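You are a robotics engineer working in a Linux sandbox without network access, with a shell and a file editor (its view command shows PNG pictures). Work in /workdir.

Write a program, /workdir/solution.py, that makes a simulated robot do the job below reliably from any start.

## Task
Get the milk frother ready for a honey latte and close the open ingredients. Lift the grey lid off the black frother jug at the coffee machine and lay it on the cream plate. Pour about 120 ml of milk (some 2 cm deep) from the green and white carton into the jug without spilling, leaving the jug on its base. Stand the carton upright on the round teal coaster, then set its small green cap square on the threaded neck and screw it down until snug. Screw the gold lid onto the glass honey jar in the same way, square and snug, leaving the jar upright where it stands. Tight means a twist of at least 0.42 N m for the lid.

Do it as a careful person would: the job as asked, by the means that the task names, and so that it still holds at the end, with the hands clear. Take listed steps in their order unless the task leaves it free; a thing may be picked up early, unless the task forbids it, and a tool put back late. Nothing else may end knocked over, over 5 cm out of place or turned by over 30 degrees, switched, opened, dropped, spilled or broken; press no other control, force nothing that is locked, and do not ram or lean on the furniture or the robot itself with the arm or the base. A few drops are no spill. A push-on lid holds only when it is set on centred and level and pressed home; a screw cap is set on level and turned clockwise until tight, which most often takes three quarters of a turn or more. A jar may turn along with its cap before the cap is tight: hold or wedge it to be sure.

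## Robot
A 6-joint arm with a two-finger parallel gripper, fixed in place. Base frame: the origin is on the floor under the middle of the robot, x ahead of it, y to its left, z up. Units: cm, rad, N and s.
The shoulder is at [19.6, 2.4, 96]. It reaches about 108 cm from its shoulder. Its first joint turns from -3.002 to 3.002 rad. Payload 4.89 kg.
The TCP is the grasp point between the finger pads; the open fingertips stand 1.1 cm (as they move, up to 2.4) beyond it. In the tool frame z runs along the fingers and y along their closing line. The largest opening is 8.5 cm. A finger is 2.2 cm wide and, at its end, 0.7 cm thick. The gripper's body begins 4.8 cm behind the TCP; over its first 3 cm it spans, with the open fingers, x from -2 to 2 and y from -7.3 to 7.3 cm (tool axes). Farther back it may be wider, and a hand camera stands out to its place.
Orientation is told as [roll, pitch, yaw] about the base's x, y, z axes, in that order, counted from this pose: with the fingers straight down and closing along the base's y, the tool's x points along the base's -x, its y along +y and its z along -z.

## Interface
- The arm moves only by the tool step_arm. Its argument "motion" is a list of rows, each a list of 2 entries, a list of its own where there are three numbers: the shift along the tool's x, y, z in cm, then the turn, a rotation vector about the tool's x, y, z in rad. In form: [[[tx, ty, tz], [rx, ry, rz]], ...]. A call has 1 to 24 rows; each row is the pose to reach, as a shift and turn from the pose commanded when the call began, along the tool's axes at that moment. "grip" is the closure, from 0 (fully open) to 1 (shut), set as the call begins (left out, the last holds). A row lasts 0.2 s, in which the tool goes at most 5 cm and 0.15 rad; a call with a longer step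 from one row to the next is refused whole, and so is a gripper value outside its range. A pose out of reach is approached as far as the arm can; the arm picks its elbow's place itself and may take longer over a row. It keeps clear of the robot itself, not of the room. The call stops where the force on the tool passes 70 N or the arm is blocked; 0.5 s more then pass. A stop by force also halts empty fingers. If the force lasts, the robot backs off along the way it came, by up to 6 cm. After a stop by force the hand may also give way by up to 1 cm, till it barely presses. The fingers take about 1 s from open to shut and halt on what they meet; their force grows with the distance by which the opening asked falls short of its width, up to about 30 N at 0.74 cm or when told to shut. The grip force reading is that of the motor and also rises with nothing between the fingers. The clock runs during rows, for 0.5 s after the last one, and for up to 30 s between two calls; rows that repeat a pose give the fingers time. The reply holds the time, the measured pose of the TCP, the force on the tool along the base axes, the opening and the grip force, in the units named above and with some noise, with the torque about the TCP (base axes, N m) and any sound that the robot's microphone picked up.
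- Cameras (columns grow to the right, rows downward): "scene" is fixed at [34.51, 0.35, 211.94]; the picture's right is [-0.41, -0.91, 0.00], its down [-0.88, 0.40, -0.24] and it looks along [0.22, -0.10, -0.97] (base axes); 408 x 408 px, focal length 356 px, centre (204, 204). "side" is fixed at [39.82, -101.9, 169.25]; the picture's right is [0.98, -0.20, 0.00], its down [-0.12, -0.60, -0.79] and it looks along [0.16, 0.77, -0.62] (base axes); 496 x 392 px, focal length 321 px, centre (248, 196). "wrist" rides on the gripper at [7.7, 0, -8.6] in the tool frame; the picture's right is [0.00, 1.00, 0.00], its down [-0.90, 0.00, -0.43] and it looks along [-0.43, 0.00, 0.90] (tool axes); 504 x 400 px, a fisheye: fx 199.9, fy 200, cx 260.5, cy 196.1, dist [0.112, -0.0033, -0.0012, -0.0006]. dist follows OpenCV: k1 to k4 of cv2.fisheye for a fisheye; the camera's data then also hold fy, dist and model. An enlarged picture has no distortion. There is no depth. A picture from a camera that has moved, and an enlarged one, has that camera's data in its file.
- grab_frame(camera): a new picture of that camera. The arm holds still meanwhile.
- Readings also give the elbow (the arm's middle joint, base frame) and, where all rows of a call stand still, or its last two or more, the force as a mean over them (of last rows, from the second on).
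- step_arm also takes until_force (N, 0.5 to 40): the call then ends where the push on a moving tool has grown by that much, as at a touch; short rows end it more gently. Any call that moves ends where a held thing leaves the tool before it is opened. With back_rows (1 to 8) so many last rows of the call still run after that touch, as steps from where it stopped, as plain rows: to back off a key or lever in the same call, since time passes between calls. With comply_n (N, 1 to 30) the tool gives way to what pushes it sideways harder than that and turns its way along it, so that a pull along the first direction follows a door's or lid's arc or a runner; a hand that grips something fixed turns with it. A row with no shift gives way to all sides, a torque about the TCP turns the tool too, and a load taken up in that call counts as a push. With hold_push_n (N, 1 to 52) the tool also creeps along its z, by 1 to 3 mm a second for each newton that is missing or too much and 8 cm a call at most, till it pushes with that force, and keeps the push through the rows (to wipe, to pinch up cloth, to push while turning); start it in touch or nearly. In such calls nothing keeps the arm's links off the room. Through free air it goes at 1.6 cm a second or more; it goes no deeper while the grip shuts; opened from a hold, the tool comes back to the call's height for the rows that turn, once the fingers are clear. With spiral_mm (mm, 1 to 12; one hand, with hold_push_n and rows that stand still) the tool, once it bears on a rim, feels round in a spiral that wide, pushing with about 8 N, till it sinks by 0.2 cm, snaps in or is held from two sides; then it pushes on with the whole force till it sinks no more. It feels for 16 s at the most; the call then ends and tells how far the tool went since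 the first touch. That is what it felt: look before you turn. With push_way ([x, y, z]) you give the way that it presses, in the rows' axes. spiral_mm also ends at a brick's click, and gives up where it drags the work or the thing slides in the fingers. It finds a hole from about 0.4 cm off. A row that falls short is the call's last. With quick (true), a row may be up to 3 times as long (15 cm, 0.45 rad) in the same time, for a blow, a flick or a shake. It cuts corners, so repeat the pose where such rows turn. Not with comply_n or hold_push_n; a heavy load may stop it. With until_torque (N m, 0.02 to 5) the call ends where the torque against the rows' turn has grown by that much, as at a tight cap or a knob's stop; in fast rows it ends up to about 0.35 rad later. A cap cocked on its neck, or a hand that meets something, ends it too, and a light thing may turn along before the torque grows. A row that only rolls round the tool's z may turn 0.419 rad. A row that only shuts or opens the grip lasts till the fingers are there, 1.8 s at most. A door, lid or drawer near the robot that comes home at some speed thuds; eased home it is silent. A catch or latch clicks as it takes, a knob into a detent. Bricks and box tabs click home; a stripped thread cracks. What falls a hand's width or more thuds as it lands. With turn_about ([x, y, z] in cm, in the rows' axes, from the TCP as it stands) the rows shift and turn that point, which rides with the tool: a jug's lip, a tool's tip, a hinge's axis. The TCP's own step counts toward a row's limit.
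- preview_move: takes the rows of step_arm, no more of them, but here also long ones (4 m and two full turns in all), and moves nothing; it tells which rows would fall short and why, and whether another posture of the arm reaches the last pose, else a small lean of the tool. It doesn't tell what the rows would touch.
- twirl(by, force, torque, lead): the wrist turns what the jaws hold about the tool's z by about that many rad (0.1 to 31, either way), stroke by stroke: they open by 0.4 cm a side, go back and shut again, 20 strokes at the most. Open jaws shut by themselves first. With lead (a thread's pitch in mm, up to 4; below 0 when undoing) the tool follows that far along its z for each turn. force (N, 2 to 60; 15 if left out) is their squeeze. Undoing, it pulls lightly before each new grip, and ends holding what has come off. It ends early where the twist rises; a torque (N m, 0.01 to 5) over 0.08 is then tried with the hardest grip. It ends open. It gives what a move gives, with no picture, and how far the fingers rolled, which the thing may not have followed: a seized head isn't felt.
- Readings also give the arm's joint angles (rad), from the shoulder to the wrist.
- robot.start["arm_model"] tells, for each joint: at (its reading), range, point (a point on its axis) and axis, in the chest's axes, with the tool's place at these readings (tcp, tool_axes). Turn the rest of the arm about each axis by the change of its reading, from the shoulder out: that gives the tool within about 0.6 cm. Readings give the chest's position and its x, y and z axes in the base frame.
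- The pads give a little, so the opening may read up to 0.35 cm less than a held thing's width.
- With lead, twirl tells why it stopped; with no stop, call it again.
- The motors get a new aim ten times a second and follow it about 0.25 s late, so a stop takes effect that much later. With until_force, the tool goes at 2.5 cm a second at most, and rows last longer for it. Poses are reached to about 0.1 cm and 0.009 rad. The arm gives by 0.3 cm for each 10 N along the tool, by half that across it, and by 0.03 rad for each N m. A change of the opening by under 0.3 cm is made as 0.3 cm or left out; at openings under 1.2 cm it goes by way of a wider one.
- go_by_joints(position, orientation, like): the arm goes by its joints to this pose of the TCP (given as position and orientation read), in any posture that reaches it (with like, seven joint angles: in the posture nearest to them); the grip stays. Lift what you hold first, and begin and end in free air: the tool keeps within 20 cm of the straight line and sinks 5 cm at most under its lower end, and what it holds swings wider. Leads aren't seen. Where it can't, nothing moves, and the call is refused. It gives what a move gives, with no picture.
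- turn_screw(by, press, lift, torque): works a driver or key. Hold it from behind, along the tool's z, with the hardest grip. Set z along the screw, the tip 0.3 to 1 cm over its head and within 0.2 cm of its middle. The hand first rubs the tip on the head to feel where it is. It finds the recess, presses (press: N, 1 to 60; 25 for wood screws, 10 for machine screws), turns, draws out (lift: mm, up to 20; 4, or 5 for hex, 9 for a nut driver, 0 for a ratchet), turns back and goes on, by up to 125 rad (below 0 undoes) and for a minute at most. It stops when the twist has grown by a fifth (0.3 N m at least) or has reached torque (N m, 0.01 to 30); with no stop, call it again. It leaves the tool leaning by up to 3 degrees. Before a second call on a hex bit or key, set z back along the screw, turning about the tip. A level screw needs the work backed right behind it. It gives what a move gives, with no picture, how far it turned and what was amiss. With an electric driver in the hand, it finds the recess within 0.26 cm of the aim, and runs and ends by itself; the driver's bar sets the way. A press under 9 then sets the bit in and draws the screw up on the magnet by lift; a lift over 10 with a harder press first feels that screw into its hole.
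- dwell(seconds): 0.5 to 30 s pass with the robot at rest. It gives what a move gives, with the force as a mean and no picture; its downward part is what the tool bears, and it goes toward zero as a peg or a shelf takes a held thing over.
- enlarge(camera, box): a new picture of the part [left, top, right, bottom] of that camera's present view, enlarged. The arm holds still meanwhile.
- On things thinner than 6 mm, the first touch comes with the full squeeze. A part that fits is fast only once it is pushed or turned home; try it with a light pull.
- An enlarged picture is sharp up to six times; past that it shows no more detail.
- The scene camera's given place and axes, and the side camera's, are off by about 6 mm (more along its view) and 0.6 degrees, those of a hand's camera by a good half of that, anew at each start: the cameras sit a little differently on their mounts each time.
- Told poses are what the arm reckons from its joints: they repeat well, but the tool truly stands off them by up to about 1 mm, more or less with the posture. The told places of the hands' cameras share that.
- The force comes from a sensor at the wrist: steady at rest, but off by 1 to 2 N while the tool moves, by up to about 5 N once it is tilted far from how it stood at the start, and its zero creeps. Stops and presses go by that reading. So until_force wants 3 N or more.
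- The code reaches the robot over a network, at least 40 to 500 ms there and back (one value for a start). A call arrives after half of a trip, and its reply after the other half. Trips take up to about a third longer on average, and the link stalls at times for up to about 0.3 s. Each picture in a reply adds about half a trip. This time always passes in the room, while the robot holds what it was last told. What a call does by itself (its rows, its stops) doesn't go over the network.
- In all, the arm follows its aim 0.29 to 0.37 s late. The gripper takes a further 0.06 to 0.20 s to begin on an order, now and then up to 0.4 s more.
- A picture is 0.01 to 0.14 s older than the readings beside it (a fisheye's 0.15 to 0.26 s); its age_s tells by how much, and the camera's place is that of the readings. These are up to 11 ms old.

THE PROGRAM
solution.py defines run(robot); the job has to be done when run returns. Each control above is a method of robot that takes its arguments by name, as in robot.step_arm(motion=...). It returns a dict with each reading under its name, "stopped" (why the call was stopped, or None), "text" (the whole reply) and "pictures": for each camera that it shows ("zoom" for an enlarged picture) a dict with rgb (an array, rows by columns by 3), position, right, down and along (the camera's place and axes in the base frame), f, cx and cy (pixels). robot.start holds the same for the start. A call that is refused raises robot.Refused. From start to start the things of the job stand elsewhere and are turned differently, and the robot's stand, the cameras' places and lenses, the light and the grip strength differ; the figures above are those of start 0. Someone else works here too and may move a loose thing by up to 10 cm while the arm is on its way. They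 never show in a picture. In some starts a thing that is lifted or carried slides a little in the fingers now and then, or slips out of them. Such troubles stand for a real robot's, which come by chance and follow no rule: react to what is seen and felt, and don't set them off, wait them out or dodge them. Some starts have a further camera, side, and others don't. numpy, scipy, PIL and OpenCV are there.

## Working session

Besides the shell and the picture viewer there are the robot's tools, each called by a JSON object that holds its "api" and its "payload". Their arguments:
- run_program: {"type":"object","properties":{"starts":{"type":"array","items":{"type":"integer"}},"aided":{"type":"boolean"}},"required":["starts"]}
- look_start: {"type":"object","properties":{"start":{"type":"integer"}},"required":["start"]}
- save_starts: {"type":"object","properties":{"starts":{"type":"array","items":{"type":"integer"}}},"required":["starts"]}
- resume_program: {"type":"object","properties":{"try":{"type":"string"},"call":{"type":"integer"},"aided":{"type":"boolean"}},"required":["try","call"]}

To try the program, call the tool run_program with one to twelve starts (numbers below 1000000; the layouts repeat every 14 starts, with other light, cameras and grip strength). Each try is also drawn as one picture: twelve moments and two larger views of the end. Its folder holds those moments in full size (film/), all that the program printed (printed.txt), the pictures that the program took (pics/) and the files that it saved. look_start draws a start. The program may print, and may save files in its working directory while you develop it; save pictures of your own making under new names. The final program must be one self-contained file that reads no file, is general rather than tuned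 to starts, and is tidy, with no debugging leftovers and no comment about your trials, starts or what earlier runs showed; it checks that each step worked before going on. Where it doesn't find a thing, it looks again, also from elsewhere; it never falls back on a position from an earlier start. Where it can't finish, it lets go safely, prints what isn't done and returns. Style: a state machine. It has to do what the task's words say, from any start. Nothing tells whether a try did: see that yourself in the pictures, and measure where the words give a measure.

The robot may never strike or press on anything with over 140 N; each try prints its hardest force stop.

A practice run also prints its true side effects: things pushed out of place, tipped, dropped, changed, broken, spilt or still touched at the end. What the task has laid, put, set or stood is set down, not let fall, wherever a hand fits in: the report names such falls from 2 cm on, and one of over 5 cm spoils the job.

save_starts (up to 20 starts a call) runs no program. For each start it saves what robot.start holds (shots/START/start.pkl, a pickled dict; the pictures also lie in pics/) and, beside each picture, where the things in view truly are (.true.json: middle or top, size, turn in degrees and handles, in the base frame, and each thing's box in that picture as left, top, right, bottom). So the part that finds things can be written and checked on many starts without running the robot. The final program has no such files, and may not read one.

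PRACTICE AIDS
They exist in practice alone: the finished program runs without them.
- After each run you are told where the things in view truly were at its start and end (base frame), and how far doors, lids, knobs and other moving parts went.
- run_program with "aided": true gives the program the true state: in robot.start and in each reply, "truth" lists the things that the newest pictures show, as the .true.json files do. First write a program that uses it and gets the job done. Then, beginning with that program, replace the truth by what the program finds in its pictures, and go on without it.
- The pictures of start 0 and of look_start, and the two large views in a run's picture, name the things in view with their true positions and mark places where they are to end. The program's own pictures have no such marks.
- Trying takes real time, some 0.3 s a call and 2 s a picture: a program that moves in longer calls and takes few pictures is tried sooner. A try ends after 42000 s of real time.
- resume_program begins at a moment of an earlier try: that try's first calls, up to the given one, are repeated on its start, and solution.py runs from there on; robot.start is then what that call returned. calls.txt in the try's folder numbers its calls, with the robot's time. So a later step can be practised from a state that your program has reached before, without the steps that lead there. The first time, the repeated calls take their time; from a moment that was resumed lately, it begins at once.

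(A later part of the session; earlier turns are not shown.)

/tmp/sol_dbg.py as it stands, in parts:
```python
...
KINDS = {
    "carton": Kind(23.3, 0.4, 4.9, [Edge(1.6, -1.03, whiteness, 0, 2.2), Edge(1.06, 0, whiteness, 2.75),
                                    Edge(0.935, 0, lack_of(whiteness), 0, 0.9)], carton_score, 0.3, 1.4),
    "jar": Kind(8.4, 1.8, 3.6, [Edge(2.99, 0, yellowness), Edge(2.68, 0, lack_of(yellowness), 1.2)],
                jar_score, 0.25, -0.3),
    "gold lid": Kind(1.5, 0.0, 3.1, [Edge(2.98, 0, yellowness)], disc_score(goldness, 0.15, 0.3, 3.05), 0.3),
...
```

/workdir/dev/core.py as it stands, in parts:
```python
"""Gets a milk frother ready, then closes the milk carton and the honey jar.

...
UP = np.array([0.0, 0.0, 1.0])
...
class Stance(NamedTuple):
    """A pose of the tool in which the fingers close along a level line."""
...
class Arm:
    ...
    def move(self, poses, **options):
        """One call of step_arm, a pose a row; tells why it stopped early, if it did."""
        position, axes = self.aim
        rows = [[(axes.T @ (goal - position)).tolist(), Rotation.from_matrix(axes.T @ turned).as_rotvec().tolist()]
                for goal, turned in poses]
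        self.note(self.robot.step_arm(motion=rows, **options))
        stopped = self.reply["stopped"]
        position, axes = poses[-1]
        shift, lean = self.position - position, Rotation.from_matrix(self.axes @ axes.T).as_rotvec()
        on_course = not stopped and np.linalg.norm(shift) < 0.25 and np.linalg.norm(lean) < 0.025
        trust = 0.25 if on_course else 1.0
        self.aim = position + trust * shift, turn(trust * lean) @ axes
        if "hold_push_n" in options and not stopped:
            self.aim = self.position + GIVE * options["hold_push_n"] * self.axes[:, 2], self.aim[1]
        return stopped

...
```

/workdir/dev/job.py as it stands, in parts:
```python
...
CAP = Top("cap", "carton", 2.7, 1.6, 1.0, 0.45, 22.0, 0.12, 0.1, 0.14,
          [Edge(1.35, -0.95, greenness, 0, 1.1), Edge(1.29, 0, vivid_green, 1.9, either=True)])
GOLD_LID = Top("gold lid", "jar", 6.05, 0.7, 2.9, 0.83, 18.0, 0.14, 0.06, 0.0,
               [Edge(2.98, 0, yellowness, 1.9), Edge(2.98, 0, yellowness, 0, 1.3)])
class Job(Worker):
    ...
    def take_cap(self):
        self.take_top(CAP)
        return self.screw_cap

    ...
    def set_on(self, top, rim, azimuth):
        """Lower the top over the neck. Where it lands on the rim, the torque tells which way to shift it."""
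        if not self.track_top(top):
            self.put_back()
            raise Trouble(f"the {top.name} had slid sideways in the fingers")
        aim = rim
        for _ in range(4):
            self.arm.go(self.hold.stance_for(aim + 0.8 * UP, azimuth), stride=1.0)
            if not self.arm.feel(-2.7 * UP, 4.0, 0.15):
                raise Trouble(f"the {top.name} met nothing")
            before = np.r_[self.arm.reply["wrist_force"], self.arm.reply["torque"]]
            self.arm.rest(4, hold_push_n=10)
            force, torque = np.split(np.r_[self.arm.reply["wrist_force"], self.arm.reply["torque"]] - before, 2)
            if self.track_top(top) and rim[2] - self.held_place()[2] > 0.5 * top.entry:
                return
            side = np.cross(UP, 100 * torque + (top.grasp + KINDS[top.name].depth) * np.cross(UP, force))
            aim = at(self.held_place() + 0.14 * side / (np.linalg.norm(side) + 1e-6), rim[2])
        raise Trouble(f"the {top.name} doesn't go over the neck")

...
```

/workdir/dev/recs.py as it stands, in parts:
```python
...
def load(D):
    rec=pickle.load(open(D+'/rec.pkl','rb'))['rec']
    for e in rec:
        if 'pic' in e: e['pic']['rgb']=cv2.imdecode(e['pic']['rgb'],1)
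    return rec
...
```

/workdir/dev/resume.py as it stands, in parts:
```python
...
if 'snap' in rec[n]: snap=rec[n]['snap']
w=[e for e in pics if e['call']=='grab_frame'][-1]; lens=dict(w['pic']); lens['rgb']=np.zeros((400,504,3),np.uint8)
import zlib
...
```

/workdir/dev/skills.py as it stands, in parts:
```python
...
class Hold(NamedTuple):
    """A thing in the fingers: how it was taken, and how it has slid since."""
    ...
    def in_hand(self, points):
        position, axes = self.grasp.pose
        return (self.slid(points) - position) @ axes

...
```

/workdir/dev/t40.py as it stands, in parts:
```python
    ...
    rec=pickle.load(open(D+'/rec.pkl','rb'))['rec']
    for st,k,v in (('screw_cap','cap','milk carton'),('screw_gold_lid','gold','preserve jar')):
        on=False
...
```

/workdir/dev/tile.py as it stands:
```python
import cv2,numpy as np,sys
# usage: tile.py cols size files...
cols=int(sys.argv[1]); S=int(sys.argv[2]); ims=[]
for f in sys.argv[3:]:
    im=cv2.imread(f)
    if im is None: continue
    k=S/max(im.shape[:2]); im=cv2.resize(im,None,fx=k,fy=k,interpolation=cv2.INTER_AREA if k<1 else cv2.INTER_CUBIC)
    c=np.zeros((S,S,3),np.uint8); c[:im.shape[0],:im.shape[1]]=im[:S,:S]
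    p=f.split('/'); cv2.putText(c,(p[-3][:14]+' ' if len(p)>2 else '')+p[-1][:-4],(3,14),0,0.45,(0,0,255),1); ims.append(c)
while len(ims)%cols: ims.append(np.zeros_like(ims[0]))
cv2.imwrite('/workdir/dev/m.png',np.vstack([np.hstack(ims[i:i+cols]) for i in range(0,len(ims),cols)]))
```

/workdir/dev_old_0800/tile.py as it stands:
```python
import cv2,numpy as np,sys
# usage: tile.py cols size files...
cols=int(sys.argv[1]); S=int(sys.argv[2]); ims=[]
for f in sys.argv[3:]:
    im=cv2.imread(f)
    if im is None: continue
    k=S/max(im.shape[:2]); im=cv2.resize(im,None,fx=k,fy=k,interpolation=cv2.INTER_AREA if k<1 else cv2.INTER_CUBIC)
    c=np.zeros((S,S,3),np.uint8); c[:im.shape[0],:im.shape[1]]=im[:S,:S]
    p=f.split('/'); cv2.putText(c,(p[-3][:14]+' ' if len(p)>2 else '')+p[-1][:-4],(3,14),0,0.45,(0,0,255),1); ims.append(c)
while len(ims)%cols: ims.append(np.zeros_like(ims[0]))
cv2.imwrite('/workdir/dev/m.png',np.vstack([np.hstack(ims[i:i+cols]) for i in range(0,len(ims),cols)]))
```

View /workdir/dev/m.png

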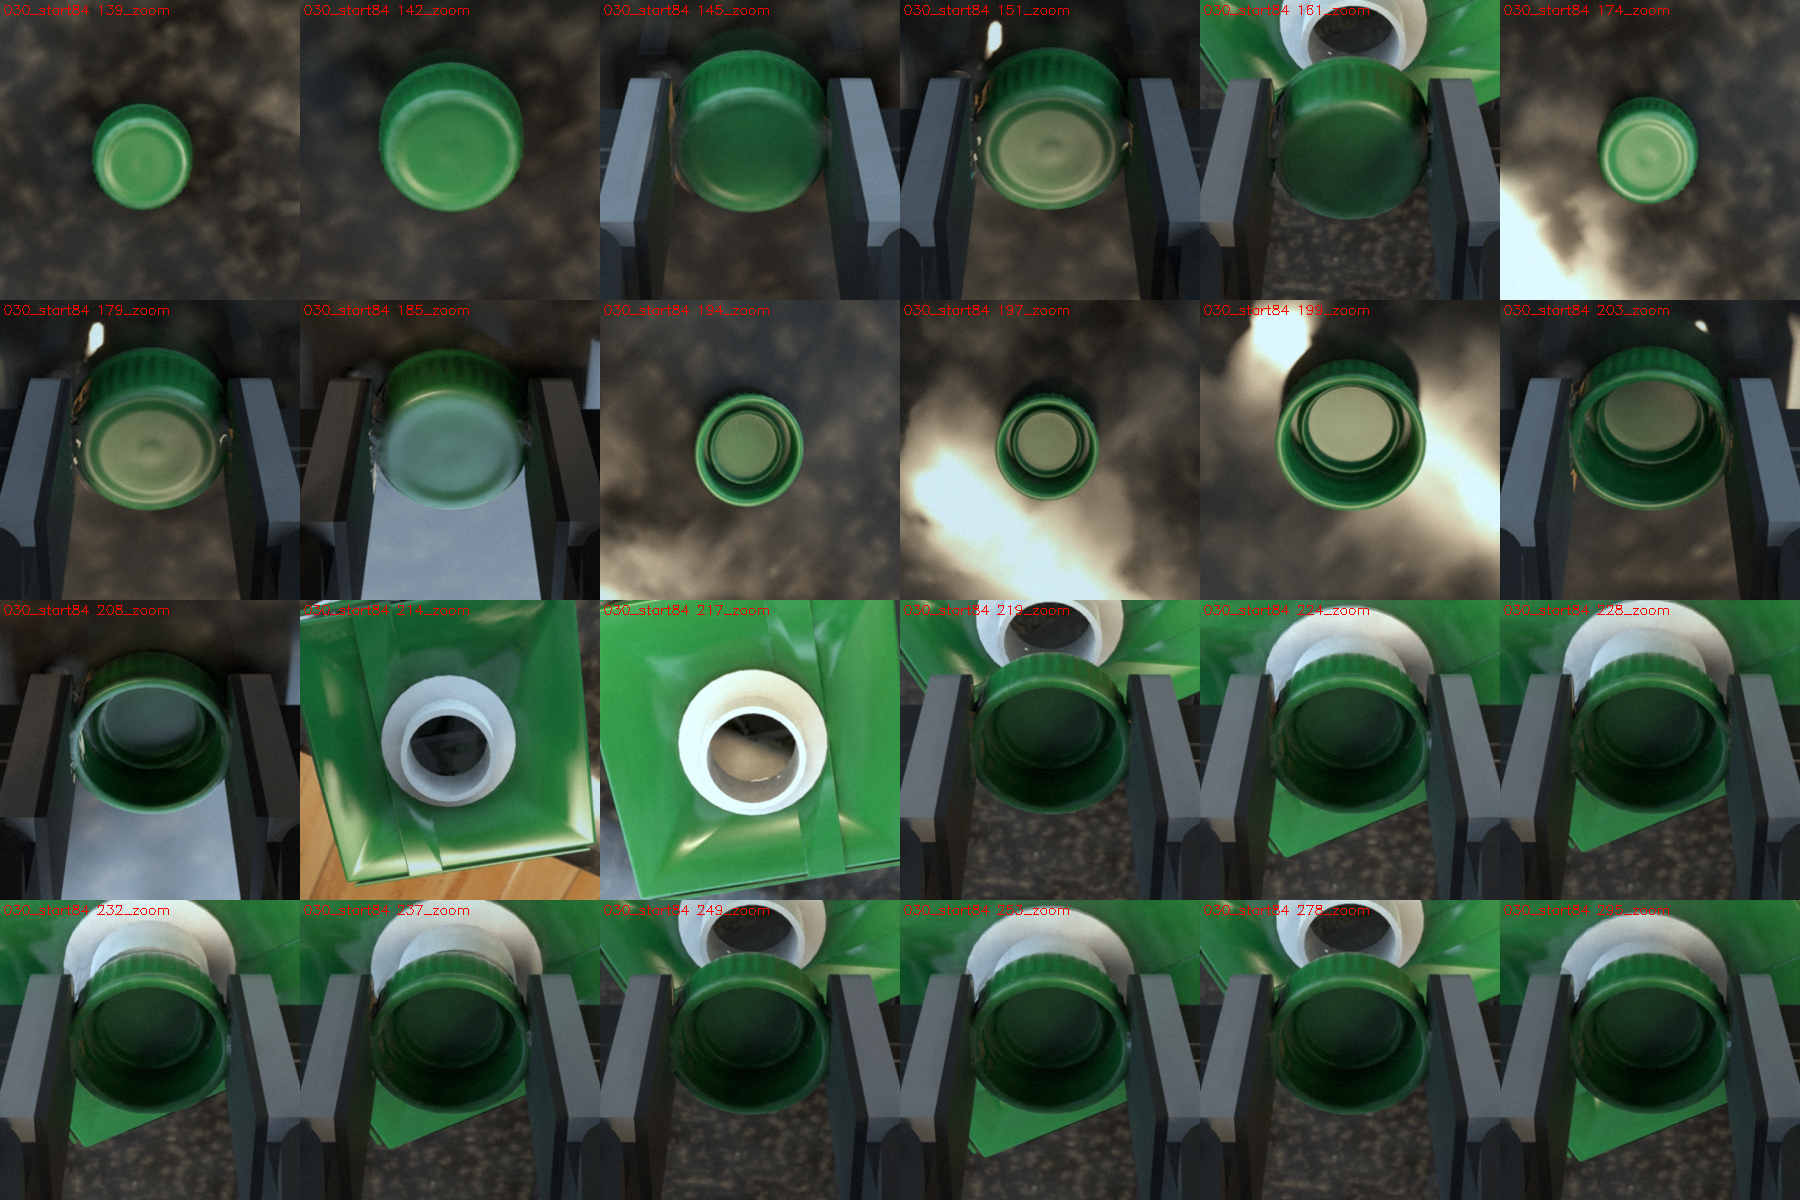

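```bash
cd /workdir/runs/030_start85/pics; python /workdir/dev/tile.py 6 300 $(for n in 138 142 147 152 156 158 162 167 171 176 183 186 188 193 197 202 207; do echo $PWD/${n}_zoom.png; done); cd ..; sed -n 118,190p calls.txt | sed 's/step_arm/S/; s/ s / /; s/enlarge/Z/; s/grab_frame/G/' | tr '\n' ';'; cat /workdir/dev/resume.py /workdir/dev/x5.py
```

```text
118 182.6 S;119 186.4 S;120 188.1 S;121 188.1 Z;122 190.2 S;123 194.4 S;124 194.4 G;125 194.6 Z;126 199.8 S;127 201.8 S;128 201.9 Z;129 205.2 S;130 205.3 Z;131 207.3 S;132 209.7 S;133 211.1 S;134 211.2 Z;135 212.8 S;136 214.9 S;137 216.3 S;138 216.4 Z;139 218.0 S;140 220.2 S;141 221.6 S;142 221.7 Z;143 223.3 S;144 225.6 S;145 227.0 S;146 227.1 Z;147 228.3 S;148 230.7 S;149 235.8 S;150 239.7 S;151 239.7 G;152 239.9 Z;153 245.0 S;154 247.1 S;155 247.2 Z;156 250.5 S;157 250.6 Z;158 252.3 S;159 254.7 S;160 256.1 S;161 256.2 Z;162 257.8 S;163 259.9 S;164 261.3 S;165 261.4 Z;166 262.9 S;167 265.6 S;168 267.1 S;169 267.1 Z;170 268.3 S;171 269.5 S;172 271.0 S;173 272.4 S;174 272.5 Z;175 274.0 S;176 276.0 S;177 278.1 S;178 280.1 S;179 282.2 S;180 284.4 S;181 286.5 S;182 288.5 S;183 289.9 S;184 291.4 S;185 292.9 S;186 295.1 S;187 296.2 S;188 297.6 S;189 300.1 S;190 301.7 S;import pickle,sys,os,base64,numpy as np
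D,n,snip=sys.argv[1],int(sys.argv[2]),sys.argv[3]
d=pickle.load(open('/workdir/runs/%s/rec.pkl'%D,'rb')); rec=d['rec']
pics=[e for e in rec if 'pic' in e and e['n']<=n]; snap=dict(places=pics[-1]['places'],mount=pics[-1]['mount'])
mv=[e for e in rec if 'pic' not in e and e['n']<=n][-1]
if 'snap' in rec[n]: snap=rec[n]['snap']
w=[e for e in pics if e['call']=='grab_frame'][-1]; lens=dict(w['pic']); lens['rgb']=np.zeros((400,504,3),np.uint8)
import zlib
h=snap.get('hold')
if h:
    p=dict([e for e in pics if e['n']==h['n']][0]['pic']); h['pic']=p
snap.pop('held',None)
blob=base64.b64encode(zlib.compress(pickle.dumps((snap,lens,w['tcp'],w['axes'],mv['reply'])))).decode()
os.system('sh /workdir/dev/build.sh debug >/dev/null')
open('/workdir/solution.py','a').write('''
import base64,zlib
def run(robot):
    snap,lens,tcp,axes,reply=pickle.loads(zlib.decompress(base64.b64decode("%s")))
    spy=Spy(robot); spy.n=%d; spy.start=dict(reply,pictures={'wrist':lens}); job=Job(spy); spy.job=job; spy_on(job,spy)
    job.eyes.lens_pose=tcp,axes; job.eyes.mount=snap.pop('mount'); h=snap.pop('hold'); job.__dict__.update(snap)
    if h:
        h['pic']['rgb']=cv2.imdecode(h['pic']['rgb'],1)
        job.hold=Hold(h['name'],h['opening'],Stance(*h['grasp']),h['origin'],View(h['pic'],h['shift'],h['part']),h['drop'],h['lean'])
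    try: experiment(job,job.arm,spy)
    except Exception as e: log(traceback.format_exc()); print(traceback.format_exc()[-400:])
    save(job,spy)
'''%(blob,n)+open(snip).read())
def experiment(job,arm,robot):
    job.doubts=collections.Counter(); job.find_things=job.screw_gold_lid
    job.find_mouth0=job.find_mouth
    job.run()
```

View /workdir/dev/m.png

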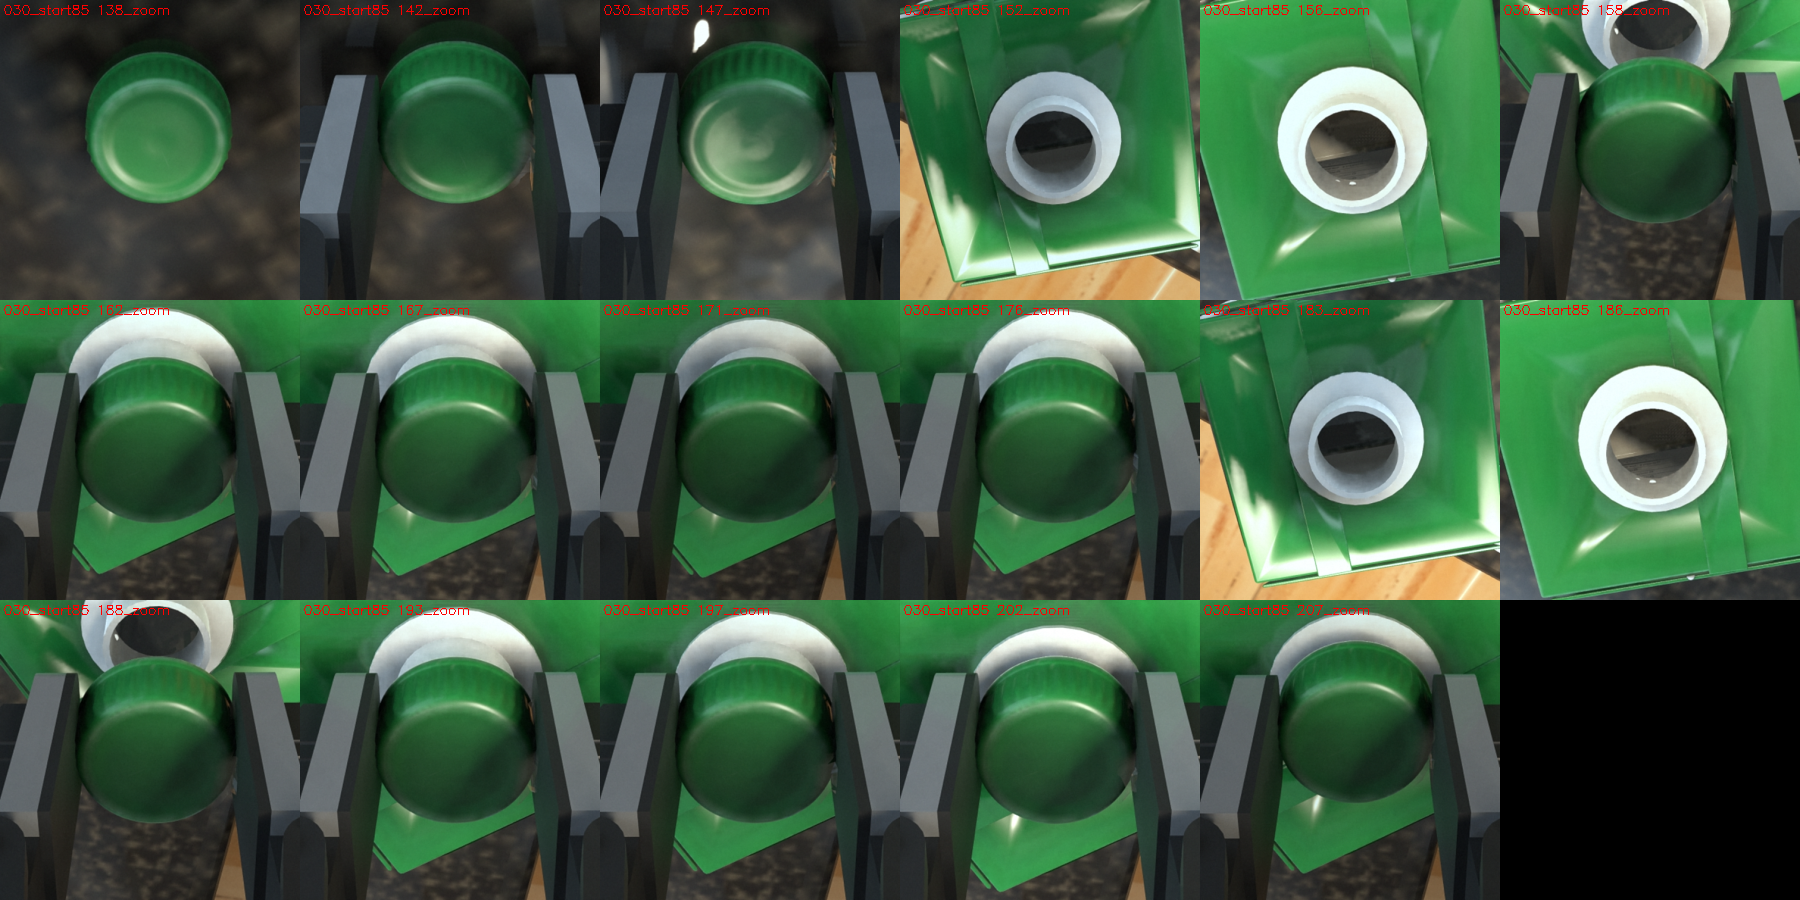

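```bash
cd /workdir/dev; cat recs.py; cat > t41.py <<'E'
# set-on attempts: apparent entry, true offset in the tool frame, torque direction
from recs import *
for D in sum((runs(p) for p in sys.argv[1:]),[]):
    rec=pickle.load(open(D+'/rec.pkl','rb'))['rec']
    for i,e in enumerate(rec):
        if e['by'][1:3]==['feel','set_on'] and i+3<len(rec) and 'pic' in rec[i+2] and rec[i+3]['snap']['hold']:
            top,k,v=(CAP,'cap','milk carton') if e['state']=='screw_cap' else (GOLD_LID,'gold','preserve jar')
            p=rec[i+2]; h=rec[i+3]['snap']['hold']; hold=Hold(h['name'],h['opening'],Stance(*h['grasp']),h['origin'],None,h['drop'],h['lean'])
            place=p['tcp']+p['axes']@hold.in_hand(hold.origin); ves=p['places'][top.vessel]
            app=ves[2]+top.mouth-place[2]; c,t=p['truth'].get(k),p['truth'][v]
            r0,r1=e['reply'],rec[i+1]['reply']; f=np.subtract(r1['wrist_force'],r0['wrist_force']); tq=np.subtract(r1['torque'],r0['torque'])
            side=np.cross(UP,100*tq+(top.grasp+KINDS[top.name].depth)*np.cross(UP,f))/max(f[2],1)
            if app<0.5*top.entry or abs(h['drop'])>0.15 or '-v' in sys.argv:
                print(D[-11:],k,e['n'],'app %.2f drop %.2f'%(app,h['drop']),'true z',c['centre'][2],'off(tool)',(p['axes'].T@np.r_[np.subtract(t['centre'][:2],c['centre'][:2]),0])[:2].round(2),'side',(p['axes'].T@side)[:2].round(1),'F',f.round(1))
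            else: print('%s %s %.2f'%(D[-2:],k[0],app),end='; ')
E
python t41.py '02[3578]_start*'
```

```text
import sys; sys.path.insert(0,'/workdir')
from solution import *
import pickle,glob
np.set_printoptions(suppress=True,linewidth=160,precision=2)
def load(D):
    rec=pickle.load(open(D+'/rec.pkl','rb'))['rec']
    for e in rec:
        if 'pic' in e: e['pic']['rgb']=cv2.imdecode(e['pic']['rgb'],1)
    return rec
def view(e): return View(e['pic'],e['axes']@e['mount'])
def runs(p): return sorted(glob.glob('/workdir/runs/'+p))
023_start47 cap 123 app 0.50 drop 0.32 true z 115.7 off(tool) [-0.09 -0.11] side [0.2 0.3] F [ 0.2  1.3 10.2]
023_start47 gold 159 app 0.86 drop -0.68 true z 101.2 off(tool) [0. 0.] side [-2.5 -0.7] F [0.6 0.  8.8]
48 c 0.44; 023_start48 gold 157 app 0.38 drop -0.22 true z 101.5 off(tool) [-0.08  0.06] side [-1.1 -8.9] F [ 0.6 -1.2 -0.7]
023_start48 gold 161 app 0.06 drop -0.04 true z 102.0 off(tool) [0.05 0.22] side [-0.5  2.4] F [-0.5  0.9  7.5]
48 g 0.87; 49 c 0.47; 49 g 0.86; 023_start50 cap 127 app 0.49 drop 0.62 true z 115.7 off(tool) [0. 0.] side [-1.3  0.8] F [ 0.3 -0.7 11.8]
023_start50 gold 168 app 0.86 drop -1.12 true z 101.2 off(tool) [0. 0.] side [-1.4  1.3] F [-0.6  0.   9.5]
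023_start51 cap 230 app 0.47 drop -0.36 true z 115.7 off(tool) [-0.1  -0.02] side [ 0.3 -0.4] F [-0.7  0.8  8.3]
51 g 0.81; 52 c 0.49; 52 g 0.84; 53 c 0.51; 025_start53 gold 215 app 0.85 drop -1.14 true z 101.2 off(tool) [0. 0.] side [-1.  -0.5] F [-1.3 -0.1  8.1]
54 c 0.44; 54 g 0.86; 55 c 0.49; 55 g 0.82; 56 c 0.50; 56 g 0.82; 025_start57 cap 127 app 0.50 drop 0.24 true z 115.7 off(tool) [-0.1  -0.02] side [-0.8 -0.3] F [-0.5  1.1  8.5]
025_start57 gold 164 app 0.75 drop 1.34 true z 102.1 off(tool) [-0.92 -0.  ] side [2.  2.8] F [-0.7  1.1  7.7]
58 c 0.47; 58 g 0.88; 027_start59 cap 160 app 0.01 drop 0.03 true z 116.1 off(tool) [0.1  0.03] side [1.3 1.2] F [-0.1  0.5  7.7]
59 c 0.47; 59 g 0.86; 60 c 0.50; 60 g 0.87; 61 c 0.48; 027_start61 gold 203 app 0.03 drop -0.22 true z 101.8 off(tool) [-0.18  0.09] side [-3.2  1.1] F [ 0.8 -0.9  5.9]
61 g 0.73; 62 c 0.44; 62 g 0.87; 63 c 0.48; 027_start63 gold 207 app 0.85 drop -0.57 true z 101.2 off(tool) [0. 0.] side [0.1 0.3] F [-0.4  0.4  8.3]
64 c 0.50; 64 g 0.86; 027_start65 cap 157 app 0.46 drop -0.27 true z 115.7 off(tool) [0. 0.] side [ 0.4 -0.6] F [0.4 0.7 7.9]
65 g 0.77; 027_start66 cap 165 app 0.42 drop 0.18 true z 115.7 off(tool) [0. 0.] side [-0.7  1.9] F [-0.9 -0.8  9.8]
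66 g 0.85; 60 c 0.45; 60 g 0.86; 61 c 0.49; 61 g 0.79; 62 c 0.49; 028_start62 gold 184 app 0.30 drop -0.47 true z 101.8 off(tool) [0.06 0.08] side [1.6 2.2] F [-1.   0.7  5.8]
028_start62 gold 188 app 0.21 drop -0.72 true z 101.7 off(tool) [0. 0.] side [-4.5  8.2] F [ 0.3  0.3 -0.2]
028_start62 gold 192 app 0.74 drop -0.72 true z 101.2 off(tool) [0. 0.] side [-0.2  0.2] F [-2.2 -1.3 10. ]
63 c 0.47; 63 g 0.87; 028_start67 cap 128 app -0.04 drop -0.05 true z 116.1 off(tool) [-0.1  -0.03] side [-0.7  1.1] F [ 0.6 -0.3 10.1]
67 c 0.41; 67 g 0.81; 028_start68 cap 127 app 0.48 drop 0.23 true z 115.7 off(tool) [0. 0.] side [-1.   0.8] F [-1.2 -1.5  8.4]
68 g 0.84; 
```

```bash
cd /workdir && cmp solution.py good_029.py && wc -l solution.py dev/*.py | tail -70 && ls runs | tail -30
```

```text
    14 dev/e8.py
     8 dev/e9.py
     2 dev/ed.py
   119 dev/fit.py
    18 dev/geo.py
   468 dev/job.py
    74 dev/lib0.py
    82 dev/milk.py
    77 dev/mock.py
    11 dev/mont.py
     3 dev/nopour.py
    10 dev/pics.py
    12 dev/pourlib.py
    11 dev/recs.py
    27 dev/resume.py
    10 dev/showrec.py
   256 dev/skills.py
    16 dev/slide.py
    15 dev/t1.py
    21 dev/t10.py
    18 dev/t11.py
    14 dev/t12.py
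    22 dev/t13.py
    20 dev/t14.py
    33 dev/t15.py
    19 dev/t16.py
     8 dev/t17.py
     8 dev/t18.py
    23 dev/t19.py
     3 dev/t2.py
    13 dev/t20.py
    13 dev/t21.py
     9 dev/t22.py
    15 dev/t23.py
    13 dev/t24.py
    11 dev/t25.py
    15 dev/t26.py
    13 dev/t27.py
    13 dev/t28.py
    11 dev/t29.py
    18 dev/t3.py
    23 dev/t30.py
    22 dev/t31.py
    18 dev/t32.py
    35 dev/t33.py
    20 dev/t34.py
    29 dev/t35.py
    42 dev/t36.py
    36 dev/t37.py
    24 dev/t38.py
    18 dev/t39.py
    16 dev/t4.py
    11 dev/t40.py
    15 dev/t41.py
    35 dev/t5.py
    15 dev/t6.py
    18 dev/t7.py
    11 dev/t8.py
    17 dev/t9.py
   103 dev/things.py
    11 dev/tile.py
    18 dev/tplan.py
   120 dev/vis.py
     7 dev/weighcheck.py
    17 dev/x1.py
    10 dev/x2.py
    16 dev/x3.py
    10 dev/x4.py
     4 dev/x5.py
  4559 total
027_start65
027_start66
028_start60
028_start61
028_start62
028_start63
028_start67
028_start68
029_start69
029_start70
029_start71
029_start72
029_start73
029_start74
029_start75
029_start76
029_start77
029_start78
030_start79
030_start80
030_start81
030_start82
030_start83
030_start84
030_start85
030_start86
030_start87
030_start88
030_start89
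030_start90
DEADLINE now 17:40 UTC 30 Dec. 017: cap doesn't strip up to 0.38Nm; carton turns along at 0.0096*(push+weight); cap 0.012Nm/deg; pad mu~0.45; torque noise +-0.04
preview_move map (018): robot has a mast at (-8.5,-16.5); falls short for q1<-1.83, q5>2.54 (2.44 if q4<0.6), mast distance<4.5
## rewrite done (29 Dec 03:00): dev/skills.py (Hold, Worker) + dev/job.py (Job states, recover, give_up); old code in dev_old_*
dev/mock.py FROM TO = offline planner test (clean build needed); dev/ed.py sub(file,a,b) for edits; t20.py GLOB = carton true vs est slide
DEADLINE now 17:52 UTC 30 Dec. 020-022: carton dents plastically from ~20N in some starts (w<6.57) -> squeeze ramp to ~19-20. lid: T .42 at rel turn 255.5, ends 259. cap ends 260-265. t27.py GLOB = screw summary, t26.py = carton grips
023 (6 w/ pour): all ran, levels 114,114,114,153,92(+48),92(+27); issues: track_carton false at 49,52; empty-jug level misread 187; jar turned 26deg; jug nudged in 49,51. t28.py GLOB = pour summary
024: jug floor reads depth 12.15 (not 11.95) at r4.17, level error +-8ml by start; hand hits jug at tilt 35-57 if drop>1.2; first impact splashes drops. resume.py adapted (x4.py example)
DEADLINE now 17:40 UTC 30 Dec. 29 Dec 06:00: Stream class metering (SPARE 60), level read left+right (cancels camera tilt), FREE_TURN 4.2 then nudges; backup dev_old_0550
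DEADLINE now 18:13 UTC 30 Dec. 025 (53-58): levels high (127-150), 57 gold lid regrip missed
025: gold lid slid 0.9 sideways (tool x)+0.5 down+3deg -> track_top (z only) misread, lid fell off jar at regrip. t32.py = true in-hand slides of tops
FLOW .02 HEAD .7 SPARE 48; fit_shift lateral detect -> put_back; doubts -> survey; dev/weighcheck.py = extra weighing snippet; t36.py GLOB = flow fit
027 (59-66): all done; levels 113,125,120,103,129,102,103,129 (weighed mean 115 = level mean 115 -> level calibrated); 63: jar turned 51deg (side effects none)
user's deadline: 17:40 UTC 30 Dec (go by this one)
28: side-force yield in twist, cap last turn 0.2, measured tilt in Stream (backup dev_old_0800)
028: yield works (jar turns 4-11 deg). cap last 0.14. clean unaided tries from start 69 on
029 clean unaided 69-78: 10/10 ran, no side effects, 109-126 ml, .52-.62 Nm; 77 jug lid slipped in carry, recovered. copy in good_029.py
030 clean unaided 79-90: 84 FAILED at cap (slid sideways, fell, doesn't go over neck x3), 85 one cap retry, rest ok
```

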